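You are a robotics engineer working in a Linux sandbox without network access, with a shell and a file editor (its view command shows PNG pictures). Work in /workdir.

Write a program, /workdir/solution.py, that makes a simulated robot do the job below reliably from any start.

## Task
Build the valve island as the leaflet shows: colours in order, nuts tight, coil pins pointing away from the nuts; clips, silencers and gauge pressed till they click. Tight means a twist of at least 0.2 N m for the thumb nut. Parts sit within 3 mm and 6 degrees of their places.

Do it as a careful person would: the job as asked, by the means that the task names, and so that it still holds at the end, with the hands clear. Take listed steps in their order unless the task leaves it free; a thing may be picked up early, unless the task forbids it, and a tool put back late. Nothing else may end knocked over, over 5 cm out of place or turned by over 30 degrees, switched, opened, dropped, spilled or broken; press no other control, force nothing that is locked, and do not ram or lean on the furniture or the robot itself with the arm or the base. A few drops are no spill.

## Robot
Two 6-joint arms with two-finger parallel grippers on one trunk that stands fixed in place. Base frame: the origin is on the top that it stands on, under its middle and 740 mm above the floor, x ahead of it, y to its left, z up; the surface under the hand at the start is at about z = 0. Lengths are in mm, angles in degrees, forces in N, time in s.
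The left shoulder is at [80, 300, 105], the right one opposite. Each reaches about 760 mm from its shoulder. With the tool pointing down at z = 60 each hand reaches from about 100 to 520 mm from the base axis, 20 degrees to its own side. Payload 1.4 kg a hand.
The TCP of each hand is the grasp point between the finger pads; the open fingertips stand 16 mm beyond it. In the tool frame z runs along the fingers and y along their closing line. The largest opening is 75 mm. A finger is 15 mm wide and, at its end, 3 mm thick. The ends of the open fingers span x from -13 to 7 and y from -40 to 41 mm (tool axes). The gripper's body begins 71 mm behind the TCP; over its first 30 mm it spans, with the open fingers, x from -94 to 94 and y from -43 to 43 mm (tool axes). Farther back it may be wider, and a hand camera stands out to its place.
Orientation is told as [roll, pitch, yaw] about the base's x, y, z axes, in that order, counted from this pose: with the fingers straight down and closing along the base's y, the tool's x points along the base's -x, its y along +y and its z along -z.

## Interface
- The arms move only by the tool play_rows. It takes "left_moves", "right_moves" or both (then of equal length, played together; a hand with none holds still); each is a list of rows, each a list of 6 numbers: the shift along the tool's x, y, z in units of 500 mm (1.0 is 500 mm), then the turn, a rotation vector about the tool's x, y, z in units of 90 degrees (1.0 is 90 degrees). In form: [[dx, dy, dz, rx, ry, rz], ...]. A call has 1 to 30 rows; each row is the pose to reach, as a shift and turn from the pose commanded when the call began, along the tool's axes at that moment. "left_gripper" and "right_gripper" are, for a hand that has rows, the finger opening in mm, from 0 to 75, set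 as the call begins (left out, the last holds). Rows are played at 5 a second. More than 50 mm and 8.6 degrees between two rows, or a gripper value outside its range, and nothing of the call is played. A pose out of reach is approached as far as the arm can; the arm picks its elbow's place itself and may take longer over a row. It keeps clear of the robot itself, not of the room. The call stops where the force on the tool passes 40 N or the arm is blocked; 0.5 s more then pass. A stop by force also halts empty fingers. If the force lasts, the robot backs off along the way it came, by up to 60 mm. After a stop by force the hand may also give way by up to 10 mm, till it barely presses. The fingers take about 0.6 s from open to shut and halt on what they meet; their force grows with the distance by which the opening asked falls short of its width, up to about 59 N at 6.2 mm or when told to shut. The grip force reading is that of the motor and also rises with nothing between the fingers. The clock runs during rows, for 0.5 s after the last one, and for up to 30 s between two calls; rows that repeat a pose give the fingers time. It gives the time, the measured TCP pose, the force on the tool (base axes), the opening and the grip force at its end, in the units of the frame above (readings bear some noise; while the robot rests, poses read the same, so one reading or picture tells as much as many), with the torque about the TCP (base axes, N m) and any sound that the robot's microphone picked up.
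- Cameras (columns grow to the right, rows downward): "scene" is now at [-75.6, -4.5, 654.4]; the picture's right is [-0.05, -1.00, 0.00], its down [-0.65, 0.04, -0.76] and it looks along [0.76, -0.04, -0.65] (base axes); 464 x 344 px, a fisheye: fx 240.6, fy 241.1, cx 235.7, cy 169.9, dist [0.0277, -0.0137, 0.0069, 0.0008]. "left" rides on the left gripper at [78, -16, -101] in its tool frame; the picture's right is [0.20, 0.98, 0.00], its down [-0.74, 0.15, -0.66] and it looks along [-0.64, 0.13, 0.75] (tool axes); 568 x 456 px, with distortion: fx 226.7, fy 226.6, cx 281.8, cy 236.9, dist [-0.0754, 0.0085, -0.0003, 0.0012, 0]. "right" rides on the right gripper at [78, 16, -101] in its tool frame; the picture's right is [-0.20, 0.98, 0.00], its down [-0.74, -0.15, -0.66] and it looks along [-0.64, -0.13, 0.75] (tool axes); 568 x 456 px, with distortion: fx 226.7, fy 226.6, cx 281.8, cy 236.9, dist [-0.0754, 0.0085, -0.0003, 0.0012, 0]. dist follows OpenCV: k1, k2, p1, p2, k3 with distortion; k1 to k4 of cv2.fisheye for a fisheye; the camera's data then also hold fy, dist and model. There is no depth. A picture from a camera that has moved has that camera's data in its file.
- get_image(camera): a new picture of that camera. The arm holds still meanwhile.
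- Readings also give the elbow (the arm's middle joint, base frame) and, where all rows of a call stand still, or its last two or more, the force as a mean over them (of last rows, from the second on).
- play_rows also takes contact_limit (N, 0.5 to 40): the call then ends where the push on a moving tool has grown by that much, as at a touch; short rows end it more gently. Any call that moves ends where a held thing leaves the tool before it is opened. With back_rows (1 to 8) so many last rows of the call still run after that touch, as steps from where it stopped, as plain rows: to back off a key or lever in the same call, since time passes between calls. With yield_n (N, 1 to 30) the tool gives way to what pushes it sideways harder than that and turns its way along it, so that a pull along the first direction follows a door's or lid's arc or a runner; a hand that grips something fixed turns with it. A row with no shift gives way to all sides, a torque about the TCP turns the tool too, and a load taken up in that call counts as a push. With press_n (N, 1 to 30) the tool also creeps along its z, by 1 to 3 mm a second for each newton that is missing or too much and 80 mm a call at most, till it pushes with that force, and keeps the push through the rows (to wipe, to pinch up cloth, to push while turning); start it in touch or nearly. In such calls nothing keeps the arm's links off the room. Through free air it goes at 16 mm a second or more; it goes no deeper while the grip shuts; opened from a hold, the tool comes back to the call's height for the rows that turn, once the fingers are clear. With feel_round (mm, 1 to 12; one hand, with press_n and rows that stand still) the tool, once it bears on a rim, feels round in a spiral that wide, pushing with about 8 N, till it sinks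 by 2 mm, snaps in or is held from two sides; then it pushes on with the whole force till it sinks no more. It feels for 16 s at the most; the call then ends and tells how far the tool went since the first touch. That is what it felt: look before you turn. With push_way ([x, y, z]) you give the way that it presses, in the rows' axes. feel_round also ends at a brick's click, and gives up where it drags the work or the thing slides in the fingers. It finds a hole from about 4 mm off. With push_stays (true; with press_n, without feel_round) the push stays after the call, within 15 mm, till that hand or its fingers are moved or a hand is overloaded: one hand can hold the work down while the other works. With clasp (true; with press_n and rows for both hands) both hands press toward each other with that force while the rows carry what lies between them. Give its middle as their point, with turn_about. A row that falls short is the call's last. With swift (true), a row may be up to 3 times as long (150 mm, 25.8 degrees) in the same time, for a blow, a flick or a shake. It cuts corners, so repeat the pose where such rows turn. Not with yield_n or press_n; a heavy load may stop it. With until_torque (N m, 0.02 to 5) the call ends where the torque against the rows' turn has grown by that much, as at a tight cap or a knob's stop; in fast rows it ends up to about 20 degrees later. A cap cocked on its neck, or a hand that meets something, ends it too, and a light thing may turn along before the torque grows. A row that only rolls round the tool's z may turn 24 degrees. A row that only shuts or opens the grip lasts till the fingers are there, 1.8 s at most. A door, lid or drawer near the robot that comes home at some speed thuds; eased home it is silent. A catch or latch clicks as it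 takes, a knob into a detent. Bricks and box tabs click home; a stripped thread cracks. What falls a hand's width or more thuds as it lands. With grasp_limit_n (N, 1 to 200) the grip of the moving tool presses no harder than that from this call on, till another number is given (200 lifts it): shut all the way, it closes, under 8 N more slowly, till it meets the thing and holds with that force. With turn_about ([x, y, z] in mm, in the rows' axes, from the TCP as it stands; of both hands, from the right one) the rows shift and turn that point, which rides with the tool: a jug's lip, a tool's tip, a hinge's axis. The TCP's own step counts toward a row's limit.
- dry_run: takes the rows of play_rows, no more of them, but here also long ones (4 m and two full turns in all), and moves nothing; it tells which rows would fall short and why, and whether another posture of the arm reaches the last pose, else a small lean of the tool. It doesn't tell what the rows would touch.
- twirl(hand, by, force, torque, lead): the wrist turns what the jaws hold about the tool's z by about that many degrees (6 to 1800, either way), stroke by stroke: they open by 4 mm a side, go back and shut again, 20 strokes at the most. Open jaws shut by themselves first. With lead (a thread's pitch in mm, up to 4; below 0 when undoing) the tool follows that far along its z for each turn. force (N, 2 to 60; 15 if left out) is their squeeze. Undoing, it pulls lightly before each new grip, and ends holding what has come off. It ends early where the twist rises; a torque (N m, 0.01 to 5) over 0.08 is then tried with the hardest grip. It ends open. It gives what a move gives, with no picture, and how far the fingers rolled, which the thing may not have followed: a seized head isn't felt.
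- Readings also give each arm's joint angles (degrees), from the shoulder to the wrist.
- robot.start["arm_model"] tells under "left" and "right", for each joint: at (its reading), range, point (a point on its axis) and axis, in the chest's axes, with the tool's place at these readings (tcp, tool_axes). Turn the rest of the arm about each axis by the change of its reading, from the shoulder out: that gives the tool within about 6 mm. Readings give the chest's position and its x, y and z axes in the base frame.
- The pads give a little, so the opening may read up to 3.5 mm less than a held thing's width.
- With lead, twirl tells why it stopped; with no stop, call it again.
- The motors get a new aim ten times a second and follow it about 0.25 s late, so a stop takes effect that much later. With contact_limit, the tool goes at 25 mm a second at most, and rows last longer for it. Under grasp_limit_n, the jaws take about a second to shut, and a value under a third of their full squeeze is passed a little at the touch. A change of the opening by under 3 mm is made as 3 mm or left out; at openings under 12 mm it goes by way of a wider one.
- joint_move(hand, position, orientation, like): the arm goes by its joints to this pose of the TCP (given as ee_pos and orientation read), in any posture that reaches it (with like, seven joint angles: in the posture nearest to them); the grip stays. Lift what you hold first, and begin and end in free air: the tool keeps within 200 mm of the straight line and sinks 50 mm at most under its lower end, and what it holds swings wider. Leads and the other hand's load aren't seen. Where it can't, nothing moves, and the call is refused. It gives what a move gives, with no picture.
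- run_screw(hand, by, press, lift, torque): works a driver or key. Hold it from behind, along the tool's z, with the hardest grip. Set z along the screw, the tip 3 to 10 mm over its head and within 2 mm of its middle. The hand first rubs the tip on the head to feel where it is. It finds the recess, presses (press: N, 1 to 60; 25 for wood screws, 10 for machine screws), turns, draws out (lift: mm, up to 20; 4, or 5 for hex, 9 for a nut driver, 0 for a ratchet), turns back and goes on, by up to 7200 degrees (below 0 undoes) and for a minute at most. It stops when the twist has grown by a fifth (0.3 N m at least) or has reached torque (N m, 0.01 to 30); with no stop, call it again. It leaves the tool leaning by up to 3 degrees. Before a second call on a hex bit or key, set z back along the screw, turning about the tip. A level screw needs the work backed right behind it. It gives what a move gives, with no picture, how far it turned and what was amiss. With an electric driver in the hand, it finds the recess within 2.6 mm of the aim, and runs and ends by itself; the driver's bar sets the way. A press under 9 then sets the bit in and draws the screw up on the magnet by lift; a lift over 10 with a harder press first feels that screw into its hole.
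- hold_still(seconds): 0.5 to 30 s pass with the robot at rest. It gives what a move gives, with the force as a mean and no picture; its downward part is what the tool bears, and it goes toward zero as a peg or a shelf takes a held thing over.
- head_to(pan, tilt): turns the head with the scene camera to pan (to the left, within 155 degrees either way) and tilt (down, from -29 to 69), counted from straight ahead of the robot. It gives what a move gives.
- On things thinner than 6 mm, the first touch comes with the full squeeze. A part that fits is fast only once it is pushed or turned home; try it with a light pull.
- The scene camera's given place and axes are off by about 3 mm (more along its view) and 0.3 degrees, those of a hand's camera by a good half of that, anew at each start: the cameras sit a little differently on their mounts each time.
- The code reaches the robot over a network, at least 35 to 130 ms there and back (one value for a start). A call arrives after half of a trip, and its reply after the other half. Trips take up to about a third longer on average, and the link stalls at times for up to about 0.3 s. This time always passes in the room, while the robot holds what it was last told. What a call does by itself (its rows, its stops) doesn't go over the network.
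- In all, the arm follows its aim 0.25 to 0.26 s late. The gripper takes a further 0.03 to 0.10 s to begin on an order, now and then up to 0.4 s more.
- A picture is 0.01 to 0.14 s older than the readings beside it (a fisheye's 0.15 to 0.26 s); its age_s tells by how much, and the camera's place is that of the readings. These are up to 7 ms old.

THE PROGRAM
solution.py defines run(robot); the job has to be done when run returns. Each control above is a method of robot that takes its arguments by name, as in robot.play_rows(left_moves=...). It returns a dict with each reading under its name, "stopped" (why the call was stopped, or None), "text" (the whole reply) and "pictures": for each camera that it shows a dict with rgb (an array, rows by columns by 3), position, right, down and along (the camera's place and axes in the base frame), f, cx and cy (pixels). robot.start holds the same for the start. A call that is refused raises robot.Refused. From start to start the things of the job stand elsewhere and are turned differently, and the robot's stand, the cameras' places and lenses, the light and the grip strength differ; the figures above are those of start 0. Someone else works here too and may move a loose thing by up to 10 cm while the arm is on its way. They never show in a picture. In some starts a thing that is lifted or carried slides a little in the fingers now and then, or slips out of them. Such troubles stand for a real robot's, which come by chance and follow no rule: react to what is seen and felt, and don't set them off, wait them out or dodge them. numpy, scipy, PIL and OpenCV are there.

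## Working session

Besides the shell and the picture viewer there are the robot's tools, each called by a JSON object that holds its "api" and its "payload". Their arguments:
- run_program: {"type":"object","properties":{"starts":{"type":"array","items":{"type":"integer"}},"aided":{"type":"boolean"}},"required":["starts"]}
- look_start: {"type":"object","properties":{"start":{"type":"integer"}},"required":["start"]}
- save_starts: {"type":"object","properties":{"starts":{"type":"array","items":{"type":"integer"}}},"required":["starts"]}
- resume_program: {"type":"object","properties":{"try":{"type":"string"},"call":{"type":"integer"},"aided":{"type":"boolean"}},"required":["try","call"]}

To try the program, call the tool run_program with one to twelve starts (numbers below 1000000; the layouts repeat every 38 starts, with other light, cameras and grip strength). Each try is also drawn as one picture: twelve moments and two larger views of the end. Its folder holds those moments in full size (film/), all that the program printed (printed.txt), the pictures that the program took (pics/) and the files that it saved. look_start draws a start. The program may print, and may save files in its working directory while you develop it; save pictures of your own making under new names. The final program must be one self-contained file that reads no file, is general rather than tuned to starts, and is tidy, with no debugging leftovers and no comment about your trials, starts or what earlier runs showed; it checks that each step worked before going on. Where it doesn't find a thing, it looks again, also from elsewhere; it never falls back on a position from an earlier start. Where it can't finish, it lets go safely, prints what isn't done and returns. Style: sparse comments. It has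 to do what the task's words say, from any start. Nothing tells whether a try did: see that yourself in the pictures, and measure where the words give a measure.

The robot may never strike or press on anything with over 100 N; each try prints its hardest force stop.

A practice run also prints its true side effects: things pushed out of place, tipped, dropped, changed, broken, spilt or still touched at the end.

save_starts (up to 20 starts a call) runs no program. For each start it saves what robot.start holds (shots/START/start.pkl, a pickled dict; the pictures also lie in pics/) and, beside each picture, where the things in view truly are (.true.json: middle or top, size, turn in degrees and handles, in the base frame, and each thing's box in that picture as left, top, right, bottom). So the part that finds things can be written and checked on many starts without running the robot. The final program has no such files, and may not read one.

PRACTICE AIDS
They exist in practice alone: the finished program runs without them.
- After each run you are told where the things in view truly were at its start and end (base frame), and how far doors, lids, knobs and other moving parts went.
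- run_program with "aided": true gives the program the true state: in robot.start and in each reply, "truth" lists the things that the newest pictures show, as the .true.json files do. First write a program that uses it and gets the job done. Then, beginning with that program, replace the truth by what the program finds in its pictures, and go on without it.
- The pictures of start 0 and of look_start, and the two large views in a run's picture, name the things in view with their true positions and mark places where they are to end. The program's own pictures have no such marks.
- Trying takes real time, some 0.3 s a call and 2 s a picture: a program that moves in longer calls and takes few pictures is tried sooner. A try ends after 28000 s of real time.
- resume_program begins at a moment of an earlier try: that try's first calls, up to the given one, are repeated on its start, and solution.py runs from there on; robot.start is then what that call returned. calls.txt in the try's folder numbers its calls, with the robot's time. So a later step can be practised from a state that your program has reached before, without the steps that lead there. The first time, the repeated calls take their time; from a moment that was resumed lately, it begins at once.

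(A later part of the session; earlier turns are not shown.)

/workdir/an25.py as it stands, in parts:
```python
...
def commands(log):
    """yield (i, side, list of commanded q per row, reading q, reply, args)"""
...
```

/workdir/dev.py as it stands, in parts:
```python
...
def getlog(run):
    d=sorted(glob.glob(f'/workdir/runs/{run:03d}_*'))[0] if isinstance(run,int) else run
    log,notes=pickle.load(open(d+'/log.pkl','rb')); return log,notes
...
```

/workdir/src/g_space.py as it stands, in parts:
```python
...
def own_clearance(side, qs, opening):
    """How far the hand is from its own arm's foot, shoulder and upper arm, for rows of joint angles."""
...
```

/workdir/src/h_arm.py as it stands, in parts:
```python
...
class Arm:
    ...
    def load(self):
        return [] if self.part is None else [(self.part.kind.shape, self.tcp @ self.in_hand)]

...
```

```bash
cd /workdir && echo 126; awk '/== 15 /{p=1} p' runs/017_start126/trace.txt | cut -c1-180 | head -75; grep -n "set_aside\|shove" runs/017_start1*/trace.txt | cut -c1-100 | awk -F: '{print $1}' | uniq -c
```

```text
126
1674 #676 == 15 clip on station 4
1680 #678  inspect right clip [6.5 -351.2] ['clip r0 0.41']
1683 #680  inspect right clip [7.3 -353.0] ['clip r0 0.49']
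1686 #682  inspect right clip [6.1 -353.7] ['clip r0 0.45']
1688 #684  inspect right clip [6.4 -352.9] ['clip r0 0.37']
1691 #686  inspect right clip [6.2 -353.1] ['clip r0 0.52']
1691 #686  +shove right
1694 #688  inspect right clip [6.1 -353.0] ['clip r0 0.39']
1697 #690  inspect right clip [6.7 -353.4] ['clip r0 0.52']
1697 #690  +shove right
1700 #692  inspect right clip [6.1 -352.9] ['clip r0 0.40']
1703 #694  inspect right clip [6.6 -353.1] ['clip r0 0.45']
1703 #694 TROUBLE no clip could be picked up fetch
1703 #694  +recover 
1709 #695  +relocate 
1711 #698  +look_on clip
1718 #700  on 0.80 None
1722 #702  on 0.75 None
1722 #702   fallen clip None
1734 #705  inspect right clip [6.3 -353.1] ['clip r0 0.51']
1734 #705  +shove right
1737 #707  inspect right clip [6.1 -353.0] ['clip r0 0.47']
1740 #709  inspect right clip [5.9 -352.6] ['clip r0 0.39']
1743 #711  inspect right clip [6.3 -353.2] ['clip r0 0.50']
1745 #713  inspect right clip [6.7 -353.6] ['clip r0 0.41']
1748 #715  inspect right clip [6.8 -353.3] ['clip r0 0.43']
1751 #717  inspect right clip [6.2 -352.6] ['clip r0 0.57']
1751 #717  +shove right
1754 #719  inspect right clip [6.1 -353.0] ['clip r0 0.34']
1757 #721  inspect right clip [7.2 -353.2] ['clip r0 0.45']
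1757 #721 TROUBLE no clip could be picked up fetch
1757 #721  +recover 
1762 #722  +relocate 
1764 #725  +look_on clip
1771 #727  on 0.80 None
1774 #729  on 0.75 None
1774 #729   fallen clip None
1786 #732  inspect right clip [5.8 -352.4] ['clip r0 0.51']
1786 #732  +shove right
1790 #734  inspect right clip [6.6 -353.1] ['clip r0 0.44']
1792 #736  inspect right clip [6.4 -352.3] ['clip r0 0.44']
1795 #738  inspect right clip [6.6 -353.3] ['clip r0 0.46']
1798 #740  inspect right clip [6.8 -353.5] ['clip r0 0.43']
1801 #742  inspect right clip [6.5 -353.2] ['clip r0 0.45']
1804 #744  inspect right clip [6.2 -352.8] ['clip r0 0.41']
1806 #746  inspect right clip [6.5 -353.0] ['clip r0 0.45']
1808 #748  inspect right clip [6.3 -353.2] ['clip r0 0.43']
1808 #748 TROUBLE no clip could be picked up fetch
1808 #748  +recover 
1814 #749  +relocate 
1816 #752  +look_on clip
1823 #754  on 0.80 None
1826 #756  on 0.75 None
1826 #756   fallen clip None
1838 #759  inspect right clip [6.2 -353.1] ['clip r0 0.49']
1840 #761  inspect right clip [6.2 -353.1] ['clip r0 0.39']
1843 #763  inspect right clip [6.3 -352.3] ['clip r0 0.46']
1846 #765  inspect right clip [6.2 -353.4] ['clip r0 0.48']
1848 #767  inspect right clip [6.9 -353.4] ['clip r0 0.43']
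1851 #769  inspect right clip [6.2 -353.4] ['clip r0 0.50']
1851 #769  +shove right
1855 #771  inspect right clip [6.6 -352.9] ['clip r0 0.34']
1857 #773  inspect right clip [7.0 -353.2] ['clip r0 0.45']
1860 #775  inspect right clip [6.3 -352.8] ['clip r0 0.46']
1860 #775 TROUBLE no clip could be picked up fetch
1860 #775  +recover 
1866 #776  +relocate 
1868 #779  +look_on clip
1874 #781  on 0.79 None
1878 #783  on 0.75 None
1878 #783   fallen clip None
1888 #786  inspect right clip [6.8 -353.0] ['clip r0 0.49']
1891 #788  inspect right clip [6.2 -353.2] ['clip r0 0.42']
1893 #790  inspect right clip [5.9 -351.9] ['clip r0 0.46']
1895 #792  inspect right clip [6.8 -352.8] ['clip r0 0.44']
     65 runs/017_start114/trace.txt
      1 runs/017_start116/trace.txt
      1 runs/017_start121/trace.txt
     11 runs/017_start126/trace.txt
      1 runs/017_start131/trace.txt
     17 runs/017_start132/trace.txt
      5 runs/017_start133/trace.txt
     16 runs/017_start140/trace.txt
```

```bash
cd /workdir && f(){ echo "--- $1"; sed -n $2p runs/017_start$1/trace.txt | grep -v "^[0-9]* #[0-9]*   m \|  on \|+relocate\|+look_on\|fallen" | cut -c1-150; }; f 117 140,185; f 124 24,75; f 133 185,300
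```

```text
--- 117
1322 #500  inspect left thumb nut [329.5 155.9] ['thumb nut r2 0.87']
1335 #502  grasp FAIL left lean 35 w 48.0 26 48  fit 0.23 [-1.6 0.5 -0.5] off 
1338 #504  inspect left thumb nut [336.6 157.6] ['silencer r1 0.54']
1338 #504  +search thumb nut
1360 #514  inspect left thumb nut [329.7 156.1] ['thumb nut r2 0.86']
1372 #516  grasp FAIL left lean 35 w 48.0 26 48  fit 0.23 [-0.6 0.3 -0.3] off 
1375 #518  inspect left thumb nut [336.5 157.3] ['silencer r1 0.61']
1392 #520  inspect left thumb nut [295.2 43.4] []
1404 #522  inspect left thumb nut [336.3 157.2] ['silencer r1 0.55']
1404 #522  +search thumb nut
1426 #532  inspect left thumb nut [329.9 156.0] ['thumb nut r2 0.86']
1437 #535  grasp FAIL left lean 35 w 48.0 26 48  fit 0.28 [-2.7 0.0 -0.4] off 
1439 #537  inspect left thumb nut [336.5 157.2] ['thumb nut r2 0.80']
1448 #539  grasp FAIL left lean 35 w 48.0 26 48  fit 0.28 [-0.2 0.1 -0.5] off 
1454 #542  inspect left thumb nut [334.9 157.3] ['silencer r1 0.58']
1454 #542  +search thumb nut
1469 #550 TROUBLE no thumb nut could be picked up fetch
1469 #550  +recover 
1494 #560  inspect left thumb nut [329.9 155.4] ['thumb nut r2 0.85']
1508 #564  grasp ok left lean -45 w 24.7 26 48  fit 0.77 [-2.2 -1.7 -0.7] off [-0.1 -0.0 0.8]
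1525 #572  laid [157.8 -45.5] 1
1534 #575  inspect right thumb nut [150.0 -50.0] ['thumb nut r1 0.96']
1545 #579  grasp ok right lean -45 w 24.5 26 48  fit 0.86 [-0.6 0.2 2.1] off [-0.2 -0.0 0.4]
1564 #587  laid [325.0 -450.0] 0
1570 #590  inspect right thumb nut [325.0 -450.0] ['thumb nut r0 0.93']
--- 124
206 #74 == 2 red valve on station 3
213 #77  inspect left red valve [57.2 125.0] ['red valve r0 0.93']
224 #81  grasp ok left lean -30 w 31.8 32.0 54.0  fit 0.89 [-1.2 2.4 1.2] off [0.2 0.0 -0.7]
225 #82  enter left lean -30 48.0
247 #92   lowered [0.5 -0.2 0.4]
249 #95 DONE red valve on station 3 cpu 94
249 #95 == 3 silver valve on station 4
256 #98  inspect left silver valve [230.7 248.4] ['silver valve r0 0.94']
267 #101  inspect right silver valve [227.8 249.7] ['silver valve r0 0.90']
279 #104  inspect left silver valve [227.2 253.9] ['silver valve r0 0.94']
291 #107  inspect right silver valve [227.7 248.5] ['silver valve r0 0.92']
304 #110  inspect left silver valve [227.5 253.9] ['silver valve r0 0.94']
316 #113  inspect right silver valve [227.3 249.0] ['silver valve r0 0.92']
328 #116  inspect left silver valve [227.3 254.3] ['silver valve r0 0.93']
339 #119  inspect right silver valve [227.4 248.8] ['silver valve r0 0.91']
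352 #122  inspect left silver valve [226.8 253.7] ['silver valve r0 0.94']
364 #125  inspect right silver valve [227.4 248.6] ['silver valve r0 0.91']
377 #128  inspect left silver valve [226.7 256.1] ['silver valve r0 0.93']
388 #131  inspect right silver valve [227.5 248.8] ['silver valve r0 0.93']
401 #134  inspect left silver valve [228.6 253.0] ['silver valve r0 0.94']
412 #137  inspect right silver valve [227.4 248.5] ['silver valve r0 0.92']
425 #140  inspect left silver valve [227.2 254.4] ['silver valve r0 0.94']
436 #143  inspect right silver valve [227.5 248.9] ['silver valve r0 0.94']
448 #146  inspect left silver valve [227.5 253.4] ['silver valve r0 0.94']
460 #149  inspect right silver valve [227.4 249.0] ['silver valve r0 0.93']
460 #149 TROUBLE no silver valve could be picked up fetch
460 #149  +recover 
481 #157 TROUBLE no free way for the right arm route<travel<grasp
481 #157  +recover 
530 #167  inspect left silver valve [226.8 254.0] ['silver valve r0 0.94']
547 #171  grasp ok left lean -10 w 31.8 32.0 54.0  fit 0.80 [0.5 0.9 0.0] off [-0.6 0.0 -0.5]
562 #178  laid [225.0 -50.0] 0
571 #181  inspect right silver valve [225.0 -50.0] ['silver valve r0 0.95']
586 #185  grasp ok right lean -20 w 31.8 32.0 54.0  fit 0.85 [-0.2 0.7 0.4] off [1.5 -0.0 1.4]
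588 #186  enter right lean -20 48.0
--- 133
1490 #579  jump left
1506 #589  inspect right black coil [288.8 -476.1] ['black coil r4 0.83']
1518 #591  grasp FAIL right lean 30 w 49.9 28.0 50.0  fit 0.62 [1.7 1.4 -1.4] off 
1526 #594  inspect right black coil [290.7 -475.7] ['black coil r4 0.68']
1547 #599  grasp ok right lean 30 w 27.6 28.0 50.0  fit 0.70 [3.5 3.1 -1.5] off [1.1 -0.0 2.9]
1561 #604  jump right
1571 #610  laid [242.5 62.0] 3
1580 #613  inspect left black coil [250.0 75.0] ['silencer r1 0.40']
1580 #613  +search black coil
1641 #639  inspect left black coil [254.0 79.2] ['silencer r1 0.39']
1641 #639  +search black coil
1702 #665  inspect left black coil [254.0 79.2] ['silencer r1 0.43']
1702 #665  +search black coil
1763 #691  inspect left black coil [254.5 79.0] ['silencer r1 0.43']
1763 #691  +search black coil
1823 #717  inspect left black coil [254.7 79.3] ['silencer r1 0.41']
1823 #717  +search black coil
1870 #740 TROUBLE no black coil could be picked up fetch
1870 #740  +recover 
1905 #751  inspect left black coil [254.3 79.4] ['silencer r1 0.42']
1905 #751  +search black coil
1967 #777  inspect left black coil [254.2 78.9] ['silencer r1 0.42']
1967 #777  +search black coil
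2031 #803  inspect left black coil [254.4 78.7] ['silver valve r3 0.26']
2031 #803  +search black coil
2096 #829  inspect left black coil [254.2 79.1] ['silencer r1 0.39']
2096 #829  +search black coil
2161 #855  inspect left black coil [254.7 78.8] ['silencer r1 0.41']
2161 #855  +search black coil
2222 #881  inspect left black coil [254.5 79.3] ['silencer r1 0.41']
2222 #881  +search black coil
2288 #907  inspect left black coil [254.5 78.9] ['silver valve r3 0.26']
2288 #907  +search black coil
2348 #933  inspect left black coil [254.6 79.0] ['silencer r1 0.41']
2348 #933  +search black coil
2414 #959  inspect left black coil [254.7 78.8] ['silencer r1 0.37']
2414 #959  +search black coil
2471 #982 TROUBLE no black coil could be picked up fetch
2471 #982  +recover 
2513 #993  inspect left black coil [254.4 79.0] ['silencer r1 0.42']
2513 #993  +search black coil
2581 #1019  inspect left black coil [254.4 79.0] ['silencer r1 0.44']
2581 #1019  +search black coil
2640 #1044  inspect right black coil [254.8 79.2] ['black coil r3 0.76']
2645 #1046  grasp FAIL right lean -45 w 49.7 28.0 50.0  fit 0.63 [1.2 -1.0 4.4] off 
2657 #1049  inspect left black coil [252.1 82.5] ['black coil r3 0.73']
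2669 #1052  grasp FAIL left lean 40 w 49.9 28.0 50.0  fit 0.49 [1.2 -1.5 -0.2] off 
2678 #1055  inspect left black coil [253.3 80.9] ['black coil r3 0.70']
2689 #1059  grasp ok left lean -45 w 27.6 28.0 50.0  fit 0.70 [-1.1 -2.5 -2.5] off [-0.4 0.0 -0.9]
2708 #1067  laid [196.5 -6.1] 0
2717 #1070  inspect right black coil [200.0 0.0] ['black coil r0 0.80']
2728 #1074  grasp ok right lean -25 w 27.6 28.0 50.0  fit 0.87 [-1.5 0.9 1.1] off [0.8 -0.0 -0.1]
2729 #1075  enter right lean -25 44.0
```

```bash
cd /workdir && f(){ echo "--- $1"; sed -n $2p runs/017_start$1/trace.txt | grep -v "^[0-9]* #[0-9]*   m \|  on \|+relocate\|+look_on\|fallen" | cut -c1-150; }; f 140 255,345; f 144 58,80; f 116 34,55; f 114 170,200; f 126 172,192
```

```text
--- 140
1848 #765 DONE silencer in port 2 cpu 287
1848 #765 == 18 gauge in port 3
1852 #767  inspect right gauge [541.5 -544.5] ['gauge r0 0.75']
1857 #769  grasp FAIL right lean -25 w 63.5 42 64  fit 0.00 [0.0 0.0 0.0] off 
1859 #771  inspect right gauge [546.9 -544.5] []
1864 #773  inspect right gauge [535.9 -612.4] ['gauge r2 0.79']
1874 #776  inspect left gauge [8.4 123.5] []
1880 #779  inspect right gauge [535.6 -613.4] ['gauge r2 0.76']
1880 #779  +shove right
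1891 #782  jump right
1908 #790  inspect right gauge [550.9 -561.3] ['gauge r2 0.80']
1908 #790  +shove right
1929 #798  inspect right gauge [551.5 -541.2] ['gauge r2 0.80']
1929 #798  +shove right
1941 #801  jump right
1956 #809  inspect right gauge [542.5 -525.5] ['gauge r2 0.77']
1956 #809  +shove right
1980 #817  inspect right gauge [556.6 -559.8] ['gauge r2 0.77']
1980 #817  +shove right
2004 #825  inspect right gauge [547.9 -533.5] ['gauge r2 0.77']
2004 #825  +shove right
2023 #832  inspect right gauge [539.4 -563.8] ['gauge r2 0.78']
2023 #832 TROUBLE no gauge could be picked up fetch
2023 #832  +recover 
2041 #840  +shove right
2071 #849  inspect right gauge [543.9 -547.9] ['gauge r2 0.78']
2071 #849  +shove right
2092 #857  inspect right gauge [541.4 -521.3] ['gauge r2 0.78']
2092 #857  +shove right
2104 #860  jump right
2120 #868  inspect right gauge [554.5 -554.9] ['gauge r2 0.79']
2120 #868  +shove right
2131 #871  jump right
2147 #879  inspect right gauge [544.6 -528.0] ['gauge r2 0.79']
2147 #879  +shove right
2170 #887  inspect right gauge [562.0 -557.4] ['gauge r2 0.76']
2170 #887  +shove right
2181 #890  jump right
2197 #898  inspect right gauge [552.6 -532.1] ['gauge r2 0.78']
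2197 #898  +shove right
2222 #906  inspect right gauge [569.2 -560.4] ['gauge r2 0.78']
2222 #906  +shove right
2239 #913  inspect right gauge [552.8 -569.1] ['gauge r2 0.78']
2239 #913  +shove right
2260 #920  inspect right gauge [539.5 -530.0] ['silver valve r3 0.54']
2260 #920 TROUBLE no gauge could be picked up fetch
2260 #920  +recover 
2280 #928  +search gauge
2341 #957  inspect right gauge [549.3 -535.3] ['gauge r2 0.77']
2341 #957  +shove right
2364 #965  inspect right gauge [527.8 -513.4] ['gauge r2 0.80']
2373 #968  jump right
2386 #974  grasp ok right lean -15 w 40.3 42 55  fit 0.73 [-1.6 1.0 1.5] off [0.7 -0.0 0.2]
2402 #982  laid [200.0 -0.0] 2
2405 #984  inspect right gauge [200.0 -0.0] ['gauge r2 0.73']
2416 #988  grasp ok right lean -45 w 40.3 42 64  fit 0.68 [-2.6 1.7 -3.8] off [0.9 -0.0 1.9]
2432 #996  laid [218.9 -10.9] 1
2440 #999  inspect right gauge [200.0 -0.0] ['gauge r1 0.71']
2446 #1001  grasp FAIL right lean 25 w 64.0 42 64  fit 0.58 [-1.8 0.4 -1.0] off 
2447 #1003  inspect right gauge [202.2 0.6] ['gauge r1 0.73']
2458 #1007  grasp ok right lean 25 w 40.3 42 64  fit 0.67 [-2.4 0.1 2.4] off [1.9 -0.0 0.2]
2460 #1008  enter right lean -65 51
2474 #1014   feel 3 [0.1 -0.4 9.8]
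2479 #1015   felt [-1.1 -2.0 2.6]
2485 #1020  +take_again gauge
2502 #1027  grasp ok right lean -10 w 40.6 42 64  fit 0.93 [1.3 -0.8 -0.2] off [0.3 -0.0 0.2]
2510 #1031   > heard: snap
2511 #1032   pressed True [0.1 -1.7 -0.5] [5, 10, 19, 0]
2514 #1035 DONE gauge in port 3 cpu 447
--- 144
499 #187 DONE thumb nut on station 1 cpu 121
499 #187 == 5 thumb nut on station 2
506 #190  inspect left thumb nut [333.3 302.1] ['thumb nut r0 0.86']
515 #194  grasp ok left lean 0 w 24.6 26 48  fit 0.89 [3.8 -0.8 -1.3] off [-0.7 0.0 -2.2]
516 #195  enter left lean 0 35
533 #203 TROUBLE the hand has no room to turn the thumb nut on station 2 sweep
536 #205  +recover 
549 #211  +take_again thumb nut
560 #217  grasp ok right lean 0 w 25.0 26 48  fit 0.84 [0.0 1.3 1.1] off [-0.4 0.0 -0.3]
560 #218   sweep [-75.2 160.8] -15.2
680 #257   rolls 1/5 1/-3:11 2/8 2/-1:15 1/7 1/0:13 0/5 2/0:14 1/6 1/-0:9 0/7 0/-1:16 1/6 1/0:11 1/0:14 2/0:13 1/0:13 0/8 1/2:9 2/3:15 1/3:16 1/2:14 1
680 #257   tight False 0.12 [15, 13, 14, 13] by 5.4
702 #268   rolls 1/5 1/1:14 1/1:14 1/0:13 2/1:13 1/1:13
702 #268   tight False 0.12 [16, 11, 15] by 4.6
736 #291   rolls 3/1 1/0:12 1/0:10 2/0:8 2/0:16 2/-0:23
--- 116
243 #103   lowered [0.8 -0.1 0.1]
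245 #106 DONE red valve on station 3 cpu 82
245 #106 == 3 silver valve on station 4
250 #109  inspect left silver valve [370.3 604.7] []
255 #111  inspect left silver valve [79.2 428.2] ['silver valve r0 0.89']
269 #114   > left hand : row 5 (row 5: the arm would meet the robot's body; short by 5.0 mm a
269 #114 TROUBLE the left arm fell short heed<play<follow<grasp
269 #114  +recover 
273 #116  jump left
307 #126  inspect left silver valve [78.1 425.2] ['silver valve r0 0.93']
307 #126  +shove left
336 #134  inspect left silver valve [41.2 461.0] ['silver valve r0 0.93']
349 #138  grasp ok left lean 0 w 9.3 9.8 31.8  fit 0.85 [-0.0 -1.5 1.5] off [-0.0 0.6 -0.2]
363 #145  laid [175.0 575.0] 0
368 #148  inspect left silver valve [175.0 575.0] ['silver valve r4 0.44', 'silver valve r0 0.95']
381 #152  grasp ok left lean -10 w 31.8 32.0 54.0  fit 0.92 [0.5 0.8 0.4] off [0.5 0.0 -1.8]
--- 114
1607 #615  inspect right green coil [173.3 -328.3] []
1607 #615  +search green coil
1633 #625  inspect right green coil [175.1 -327.4] ['green coil r0 0.73']
1639 #627  grasp FAIL right lean 35 w 66.4 44.2 66.2  fit 0.43 [-0.2 0.5 1.1] off 
1641 #629  inspect right green coil [173.2 -328.6] []
1641 #629  +search green coil
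1667 #639  inspect right green coil [175.0 -327.6] ['green coil r0 0.76']
1672 #641  grasp FAIL right lean 35 w 66.4 44.2 66.2  fit 0.42 [-0.4 0.1 1.4] off 
1676 #644  inspect right green coil [173.1 -328.4] ['green coil r0 0.85']
1683 #646  grasp FAIL right lean 30 w 66.4 44.2 66.2  fit 0.51 [0.8 -1.7 1.1] off 
1688 #649  inspect right green coil [174.2 -330.3] ['green coil r0 0.87']
1688 #649  +set_aside clip
1694 #651  inspect right clip [91.1 -476.0] ['clip r0 0.85']
1702 #655  grasp ok right lean -10 w 18.6 20 42  fit 0.91 [-4.6 -1.0 0.7] off [-0.6 0.0 -0.8]
1717 #662  laid [225.0 -550.0] 0
1721 #665  inspect right green coil [174.9 -330.6] ['green coil r0 0.85']
1721 #665  +shove right
1750 #674  inspect right green coil [187.9 -380.5] ['green coil r0 0.86']
1763 #678  grasp ok right lean 20 w 27.5 28.0 50.0  fit 0.79 [-0.5 -0.8 0.7] off [-0.2 0.0 -1.2]
1778 #685  laid [156.1 -28.5] 0
1786 #688  inspect right green coil [150.0 -25.0] ['green coil r0 0.76']
1796 #692  grasp ok right lean -10 w 27.5 28.0 50.0  fit 0.81 [-1.5 -0.9 3.4] off [-0.4 0.0 -1.3]
1797 #693  enter right lean -10 44.0
1820 #704   lowered [-0.1 -0.3 -0.5]
--- 126
1577 #627   > heard: snap
1578 #628   pressed True [1.9 -0.9 -0.6] [6, 14, 18, -2]
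1580 #631 DONE clip on station 2 cpu 185
1580 #631 == 14 clip on station 3
1585 #633  inspect right clip [135.9 -382.8] ['clip r0 0.90']
1590 #634   > right hand : row 3 (row 3: the arm would meet the robot's body; short by 17.0 mm
1590 #634 TROUBLE the right arm fell short heed<play<follow<travel<grasp
1590 #634  +recover 
1592 #636  jump right
1627 #649  grasp ok right lean 25 w 18.6 20 42  fit 0.80 [-1.3 -1.4 0.2] off [0.6 0.0 -0.5]
1629 #650  enter right lean 25 36
```

```bash
cd /workdir && cat an46.py; python an46.py 017_start117 500 502 504 && cp v/a.png v/a1.png; python an46.py 017_start114 473 483 485 && cp v/a.png v/a2.png; python an46.py 017_start133 589 613 1044 && cp v/a.png v/a3.png; python an46.py 017_start126 678 680 686 && cp v/a.png v/a4.png
```

```text
from an31 import *
ims=[]
want=set(map(int,sys.argv[2:]))
for i,v,o,screens,snap,n,k in views('runs/'+sys.argv[1]):
    if i in want:
        im=draw(v,screens[2:-1],1,crop=False); cv2.putText(im,str(i),(5,20),0,.7,(255,0,0),2); ims.append(im)
save('a',grid(ims,3))
```

View /workdir/v/a1.png

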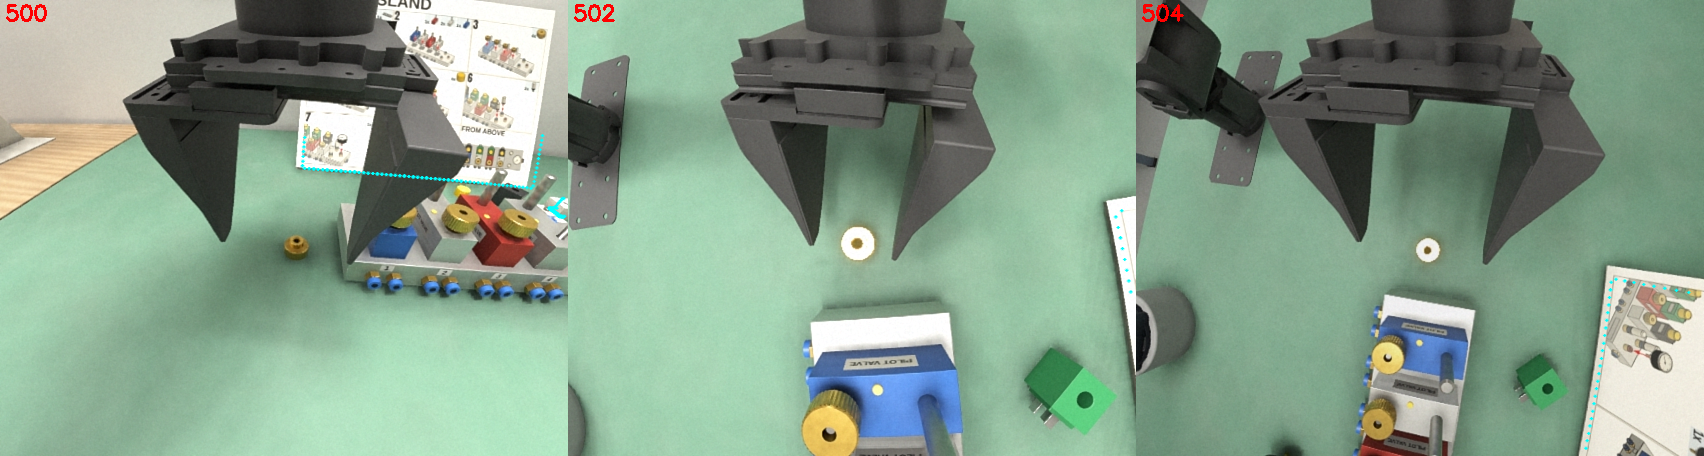

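View /workdir/v/a2.png

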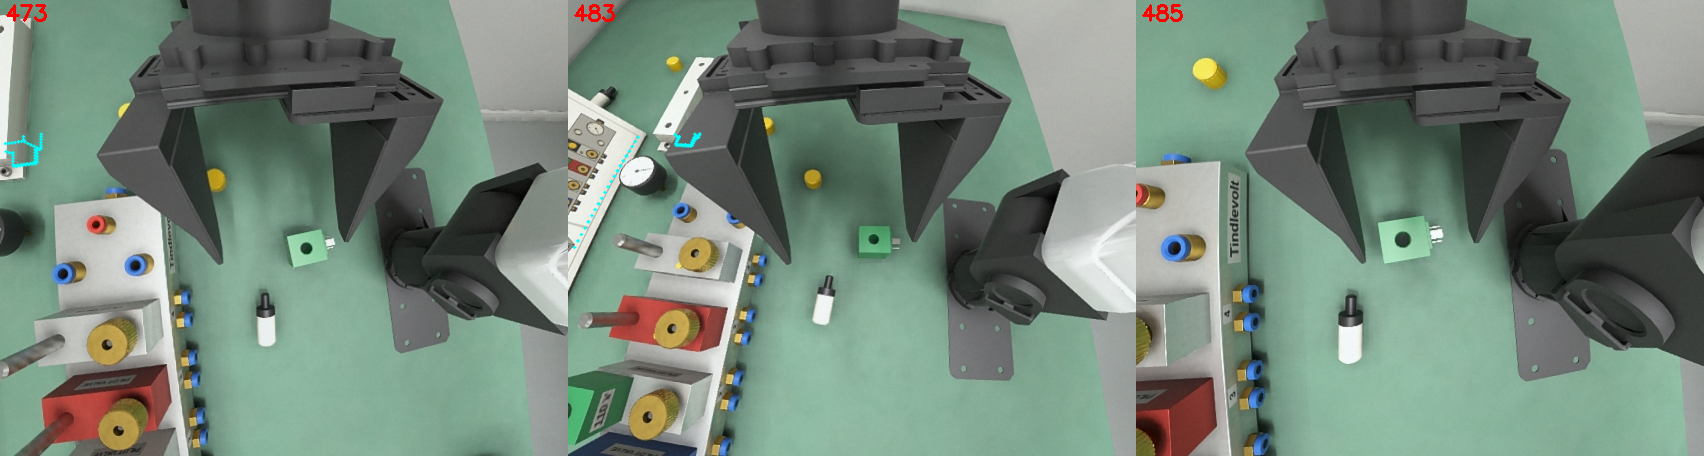

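View /workdir/v/a3.png

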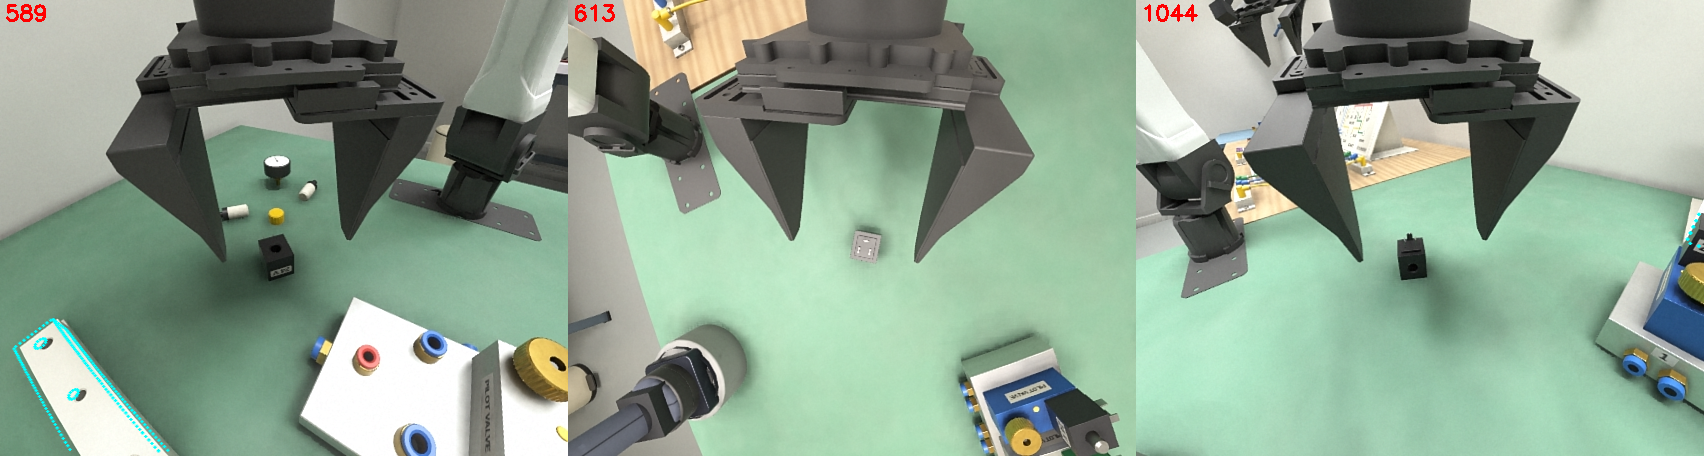

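View /workdir/v/a4.png

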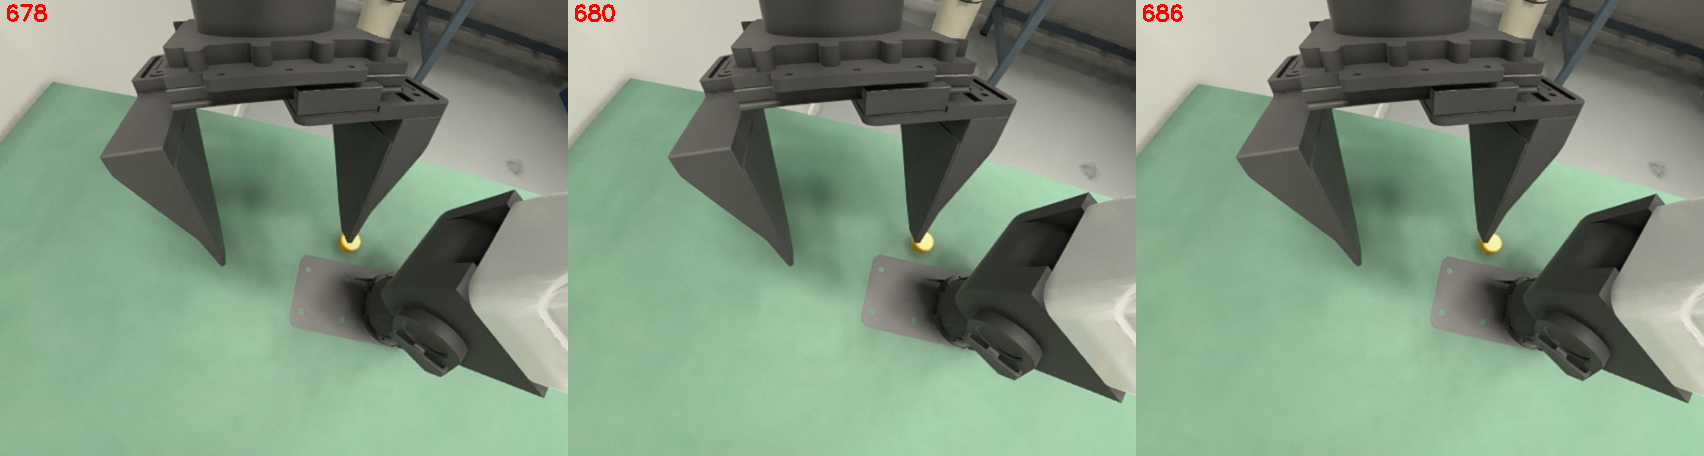

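```bash
cd /workdir && cat an32.py an57.py sh.py src/e_kin.py; cat logs/a20_*.txt | cut -c1-150; python - <<'E'
import pickle
for run,i in (('132',650),('126',634),('126',855),('116',114)):
    log,notes=pickle.load(open(f'runs/017_start{run}/log.pkl','rb'))
    name,k,o=log[i]; print(run,name,{a:(len(b) if isinstance(b,list) else b) for a,b in k.items()}); print('\n'.join(l for l in o['text'].splitlines() if 'reach' in l or 'joint' in l))
E
```

```text
"""plans for parts in odd rests"""
from dev import *
import pickle,sys,time
exec(open('rec.py').read().split('def _snap')[1].join(['def _snap','']).split('_lean =')[0])
class R:
    def dry_run(s,**k): return dict(text="ok")
    Refused=KeyError
def world(run,k):
    log,notes=pickle.load(open(run+'/log.pkl','rb')); r=R(); r.start=unpack(log[0][2]); W=Builder(r)
    n=next(n for n in notes if n[1]=='seat' and n[2]==k); _restore(W,n[3],k)
    for a in W.arms: a.reading=a.park-a.fault(a.park)
    return W
lean=lambda T: int(round(np.degrees(np.arcsin(T[2,0]))))
if __name__=='__main__':
  W=world('runs/011_start0',12); W.loose=[]
  for si in map(int,sys.argv[1:]):
    seat=SEATS[si]; kind=seat.kind
    for rest in range(len(kind.rests)):
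        out=[]
        for yaw in list(kind.yaws(rest,90)):
            part=Part(kind,rest,shift(300,-560)@rz(yaw+20)@kind.rests[rest]); s=''
            for step in range(5):
                W.loose=[part]; _,plan=W.choose(seat,[part],(DIRECT,DETOUR,ROUGH))
                if plan.pick is None: s+=' NONE'; break
                s+=f' {plan.pick.arm.name[0]}{lean(plan.pick.tool)}/{lean(plan.place.tool)}w{plan.pick.width:.0f}'+'R'*(plan.way==ROUGH)
                if plan.next_rest is None: break
                s+=f'>r{plan.next_rest}'; part=Part(kind,plan.next_rest,plan.place.part_pose)
            out.append(s)
        print(kind.name,'r%d'%rest,' |'.join(out),flush=True)
"""why no pick: dense sampling of tool poses on a part"""
from an55 import *
def why(W,p,seat):
    G,widths,_,proper,_=grips(p.kind); poses=np.array(spun(p.kind,p.pose,True)); T=(poses[:,None]@G).reshape(-1,4,4); w=np.tile(widths,len(poses))
    heights=T[:,2,:]@LOW_POINTS.T-(np.abs(T[:,2,1])*(w/2+6))[:,None]; ok=(T[:,2,2]<-.4)&(np.abs(T[:,2,1])<.26)&(heights>LOW_MARGINS).all(-1)
    T,w=T[ok],w[ok]; room=Room(W.solids([p]))
    for arm in W.arms:
        q=arm.solve(T); lim=np.nan_to_num(np.minimum(q-LOWEST,HIGHEST-q),nan=-99); own=np.where(lim.min(1)>-20,own_clearance(arm.side,np.nan_to_num(q)),-99)
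        sc=np.minimum(lim.min(1),own/2-2)
        for i in np.argsort(-sc)[:4]:
            if sc[i]>-25: print('  ',arm.name,'q',q[i].round(),'lim %.1f J%d own %.1f'%(lim[i].min(),lim[i].argmin()+1,own[i]),'lean %.0f'%np.degrees(np.arcsin(T[i,2,0])),'w',w[i],'room %.1f %.1f'%tuple(hand_clearance(arm,q[i],room,w[i]+e) for e in (7,20)))
if __name__=='__main__':
  for a in sys.argv[1:]:
    if a=='L12':
        W=setup(12,Dry); p=min(W.loose,key=lambda p:norm(p.centre[:2]-(4,-355))); W.loose=[p]; print(p.kind.name,p.rest,p.centre); why(W,p,SEATS[15])
    else:
        W,n,si,p,d,r=sample_case(int(a)); W.loose=[p]; print(a,p.kind.name,p.rest,p.centre.round(),'yaw %.0f'%bearing(p.pose[:3,2 if abs(p.pose[2,2])<.9 else 0]),d.round()); why(W,p,SEATS[si])
from an25 import *
def show(run,idx):
    log,notes=getlog(run)
    C={i:(h,c,q) for i,h,c,q,o,a in commands(log)}
    for i in idx:
        n,k,o=log[i]
        if n in('play_rows','joint_move') and 'refused' not in o:
            h='left' if 'left_moves' in k or k.get('hand')=='left' else 'right'
            print(i,n[:4],h[0],len(k.get(h+'_moves',[])),' '.join(f'{a[-7:]}={b:.0f}' for a,b in k.items() if 'moves' not in a and a not in('position','orientation','like','hand')),o['time'],np.array(o[h+'_ee_pos']),np.array(o[h+'_orientation']).round(0),'w',o[h+'_width'],'gf',o[h+'_gripper_force'],'F',np.array(o[h+'_force']).round(0),'tq',o[h+'_wrist_torque'][2],(C[i][2]-C[i][1][-1]).round(1) if i in C else '',o['stopped'] or '')
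        else: print(i,n,[(t['centre'],t['tilt']) for t in o.get('truth',[]) if WANT and WANT in t['name']])
WANT=None
if __name__=='__main__':
    WANT=sys.argv[4] if len(sys.argv)>4 else None
    show(sys.argv[1],range(int(sys.argv[2]),int(sys.argv[3])+1))


# ---------------------------------------------------------------- arm geometry

DOWN = np.diag([-1.0, 1.0, -1.0, 1.0])
TOOL = DOWN @ shift(44.0, 0.0, 166.3)
AXES = (2, 1, 1, 1, 0, 2)
LINKS = np.array([(0, 0, 0), (20, 0, 0), (0, 0, 264), (-60, 0, 245), (0, 0, -74), (0, 0, 0)])
LOWEST, HIGHEST = np.array([-148, -88, 24, -88, -82, -118.0]), np.array([148, 118, 172, 88, 82, 118.0])


def chain(base, q):
    """The frames of the six joints and of the TCP."""
    steps = (shift(base) @ rz(q[0]), shift(20, 0) @ ry(q[1]), shift(0, 0, 264) @ ry(q[2]),
             shift(-60, 0, 245) @ ry(q[3] - 180), shift(0, 0, -74) @ rx(q[4]), rz(q[5]), TOOL)
    return list(itertools.accumulate(steps, np.matmul))


def jacobian(frames):
    """Shift (mm) and turn (degrees) of the TCP in base axes, for a degree at each joint."""
    axes = np.array([f[:3, k] for f, k in zip(frames, AXES)])
    arms = frames[6][:3, 3] - np.array([f[:3, 3] for f in frames[:6]])
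    return np.r_[np.radians(np.cross(axes, arms)).T, axes.T]


def solve_joints(base, T):
    """Joint angles for one TCP pose or many; nan where it is too far."""
    x, y, z = np.moveaxis(T[..., :3, :] @ (-44.0, 0.0, -166.3, 1.0) - base, -1, 0)
    heading, R = np.arctan2(y, x), np.moveaxis(T[..., :3, :3] * (-1, 1, -1), (-2, -1), (0, 1))
    ahead, left = np.cos(heading) * R[0] + np.sin(heading) * R[1], np.cos(heading) * R[1] - np.sin(heading) * R[0]
    pitch = np.arctan2(ahead[2], R[2, 2])
    out, up = np.hypot(x, y) - 20 + 74 * np.sin(pitch), z + 74 * np.cos(pitch)
    fore = np.hypot(60, 245)
    cosine = (out * out + up * up - 264 ** 2 - fore ** 2) / (2 * 264 * fore)
    bend = np.arccos(np.where(np.abs(cosine) <= 1, cosine, np.nan))
    lean = np.arctan2(out, up) - np.arctan2(fore * np.sin(bend), 264 + fore * cosine)
    elbow = bend + np.arctan2(60, 245)
    return np.degrees(np.stack([heading, lean, elbow, pitch + np.pi - lean - elbow, -np.arcsin(np.clip(left[2], -1, 1)),
                                np.arctan2(left[0], left[1])], -1))


def pose_from(position, orientation):
    T = shift(position)
    T[:3, :3] = Rotation.from_euler('xyz', orientation, degrees=True).as_matrix()
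    return T @ DOWN


def orientation_of(T):
    return Rotation.from_matrix((T @ DOWN)[:3, :3]).as_euler('xyz', degrees=True).tolist()
0 34s 10:r30W44+r-10
2 39s 3:l15W10+l-10
4 31s 
6 27s 11:r-35W44+r-10
8 25s 
10 27s 
12 33s 2:l0W10+r-10 15:!no_clip_could_be_picked_up[4.-355.]
14 52s 
16 47s 
18 50s 11:r-10W44+r-10 15:r34ROUGH[133.-316.]+r-10
20 37s 10:r-45W44+l-40
22 34s 3:l-10W10+l-10 17:l0W47+r25
24 27s 16:r-35W47+r30
26 44s 16:r-10W47+r25 17:r-40ROUGH[481.-677.]+r35
28 55s 10:r-25W44+r-10 16:r-45ROUGH[645.-497.]+r25
30 49s 11:r-40W44+r-10 15:r10ROUGH[142.-300.]+r-10
32 74s 10:r5W44+r-10
34 68s 10:r40W44+r-15 15:r35ROUGH[113.-244.]+r-10
36 43s 3:r10W10+r-10
1 40s 3:l-5ROUGH[86.169.]+r-20
3 31s 0:l-40W10+l-10 3:l20W10+r-10
5 46s 
7 47s 3:l-10W10+r-10 10:r40W44+l-20
9 25s 
11 27s 11:r10W44+r-10
13 43s 
15 44s 
17 45s 
19 46s 0:l-30W10+r-10 14:r-39ROUGH[608.-585.]+r-10
21 39s 3:r-10W10+r-10 17:r10W47+r25
23 32s 2:l0W10+r-10 11:r0W44+r-10
25 37s 
27 62s 2:l-40W10+r-10 9:r10W44+r-10 17:r20W47+r35
29 52s 3:l-45W10+r-10 17:r-30W47+r35
31 57s 10:r20ROUGH[65.-426.]+r-10
33 87s 10:r25W44+r-10 11:r-10W44+r-10 16:!no_silencer_could_be_picked_up[496.-488.]
35 47s ASIDE:r-15+
37 40s 
132 play_rows {'right_moves': 30, 'right_gripper': 0.0}
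left_joint angles: [-44.8, -8.8, 0.0, 86.7, 71.3, 92.2, -2.6]
right_joint angles: [-43.3, 7.6, 0.0, 127.1, 76.8, 94.4, 40.2]
right hand out of reach, approached as far as the arm can: row 29 (row 29: the arm would meet the robot's body; short by 16.0 mm and 4.0 degrees)
right joints allow a turn about the tool's z of: [80.0, -170.0]
126 play_rows {'right_moves': 13, 'right_gripper': 42.0}
left_joint angles: [-45.3, -8.8, 0.0, 82.8, 69.7, 89.5, -0.8]
right_joint angles: [-29.5, -19.2, 0.0, 136.8, 73.6, 95.4, -46.4]
right hand out of reach, approached as far as the arm can: row 3 (row 3: the arm would meet the robot's body; short by 17.0 mm and 3.0 degrees)
right joints allow a turn about the tool's z of: [30.0, -20.0]
126 play_rows {'right_moves': 23}
left_joint angles: [-45.1, -10.8, 0.0, 85.3, 70.1, 88.3, 0.5]
right_joint angles: [-136.5, 16.2, 0.0, 122.8, 82.8, 73.0, -30.3]
right hand out of reach, approached as far as the arm can: row 13 (row 13: the arm would meet the robot's body; short by 7.0 mm and 2.0 degrees)
right joints allow a turn about the tool's z of: [70.0, -40.0]
116 play_rows {'left_moves': 15}
left_joint angles: [-56.3, 3.1, 0.0, 125.5, 80.8, 93.6, -9.0]
left hand out of reach, approached as far as the arm can: row 5 (row 5: the arm would meet the robot's body; short by 5.0 mm and 0.0 degrees)
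right_joint angles: [-0.9, -11.3, 0.0, 86.3, 71.0, 87.0, -2.8]
left joints allow a turn about the tool's z of: [100.0, -130.0]
```

```bash
cd /workdir && cat an25.py | head -30; cat > an64.py <<'E'
from an25 import *
for run,i,row in (('132',650,29),('126',634,3),('126',855,13),('116',114,5)):
    log,notes=getlog('runs/017_start'+run)
    for j,h,c,q,o,a in commands(log):
        if j==i:
            side=1 if h=='left' else -1; c=np.array(c); w0=[l[2][h+'_width'] for l in log[:i] if h+'_width' in l[2]][-1]
            print(run,h,'width before',w0,'after',o[h+'_width'],len(c))
            for r in range(max(row-3,0),min(row+2,len(c))):
                print(r+1,c[r].round(1),[round(float(own_clearance(side,c[r][None],w)[0]),1) for w in (0,w0,o[h+'_width'],75)])
E
python an64.py
```

```text
from dev import *
import sys
def commands(log):
    """yield (i, side, list of commanded q per row, reading q, reply, args)"""
    aim={'left':None,'right':None}; foot={'left':np.array([60,300,105.]),'right':np.array([60,-300,105.])}
    for i,(name,a,o) in enumerate(log):
        if 'refused' in o: continue
        if name=='joint_move': aim[a['hand']]=None if o['stopped'] else pose_from(a['position'],a['orientation'])
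        elif name=='twirl': aim[a['hand']]=None
        elif name=='play_rows':
            for h in aim:
                if h+'_moves' in a:
                    if o['stopped'] or a.get('press_n'): aim[h]=None
                    if aim[h] is None: continue
                    Ts=[aim[h]]+[nudge(aim[h],np.array(r)*ROW_UNITS) for r in a[h+'_moves']]; aim[h]=Ts[-1]
                    yield i,h,solve_joints(foot[h],np.array(Ts)),solve_joints(foot[h],pose_from(o[h+'_ee_pos'],o[h+'_orientation'])),o,a
def is_shake(c): return len(c)>=10 and np.abs(np.abs(c[-1]-c[-2])-.75*FRICTION).max()<.05 and np.abs(np.abs(c[-1]-c[-8])-1.5*FRICTION).max()<.05
if __name__=='__main__':
  S=[];M=[]
  for r,run in enumerate(sys.argv[1:]):
    log,notes=getlog(run)
    for i,h,c,q,o,a in commands(log):
        k=2*r+(h=='right')
        if is_shake(c): S.append(np.r_[k,q-c[-1],weight_torques(q),q,o[h+'_width']])
        elif len(c)>4 and np.abs(c[-1]-c[-2]).max()>.02 and not a.get('until_torque'):
            M.append(np.r_[k,q-c[-1],weight_torques(q),q,np.sign(c[-1]-c[-3])*(np.abs(c[-1]-c[-4])>1.5)])
  S=np.array(S);M=np.array(M); print(len(S),len(M))
  ims=[]
  for j in range(6):
    x=lambda A: A[:,7+j-1] if 1<=j<=3 else A[:,10+j]
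132 right width before 74.6 after 0.0 31
27 [-43.4   4.3 117.   75.8  -4.5 -40.2] [94.1, 59.7, 94.1, 59.5]
28 [-43.4   6.1 121.4  76.8  -5.  -40.2] [74.2, 39.5, 74.2, 39.3]
29 [-43.4   7.8 125.7  77.7  -5.6 -40.2] [52.9, 19.5, 52.9, 19.3]
30 [-43.4   9.6 130.1  78.6  -6.1 -40.2] [31.4, -0.5, 31.4, -0.6]
31 [-43.4  11.3 133.5  79.4  -6.7 -40.2] [14.0, -10.3, 14.0, -10.2]
126 right width before 74.8 after 41.8 14
1 [-52.1 -24.1 127.2  82.5   0.   62.3] [34.9, 12.6, 27.9, 12.5]
2 [-46.1 -23.4 130.4  78.1  -3.7  56.4] [23.1, 16.3, 22.4, 16.2]
3 [-33.9 -20.4 135.7  74.1  -6.1  48.2] [17.8, 4.3, 12.6, 4.3]
4 [-22.7 -15.8 139.3  69.8  -7.6  40.7] [22.3, -1.3, 9.3, -1.4]
5 [-20.  -14.2 140.   68.6  -7.8  38.9] [22.0, -0.5, 10.0, -0.5]
126 right width before 0.0 after 0.0 24
11 [-136.6   10.4  114.1   81.3   14.8   30.6] [40.1, 40.1, 40.1, 40.1]
12 [-136.6   12.9  117.9   82.4   16.1   30.6] [29.3, 29.3, 29.3, 25.3]
13 [-136.6   15.5  121.8   83.5   17.5   30.6] [18.6, 18.6, 18.6, 13.7]
14 [-136.6   18.   124.6   84.6   18.8   30.6] [6.2, 6.2, 6.2, 10.2]
15 [-136.6   18.6  124.4   84.9   19.2   30.6] [5.8, 5.8, 5.8, 10.3]
116 left width before 43.8 after 43.8 16
3 [ 56.7   2.3 123.3  84.2   4.5  -9.8] [9.1, 10.8, 10.8, 10.8]
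4 [ 56.7   2.7 124.   83.2   4.5  -9.8] [6.1, 10.0, 10.0, 10.0]
5 [ 56.7   3.6 125.6  80.7   4.5  -9.8] [-0.7, 8.0, 8.0, 8.0]
6 [ 56.7   4.5 127.1  78.3   4.5  -9.8] [-3.4, 6.2, 6.2, 6.2]
7 [ 56.7   4.8 127.5  77.7   4.5  -9.8] [-3.4, 5.8, 5.8, 5.8]
```

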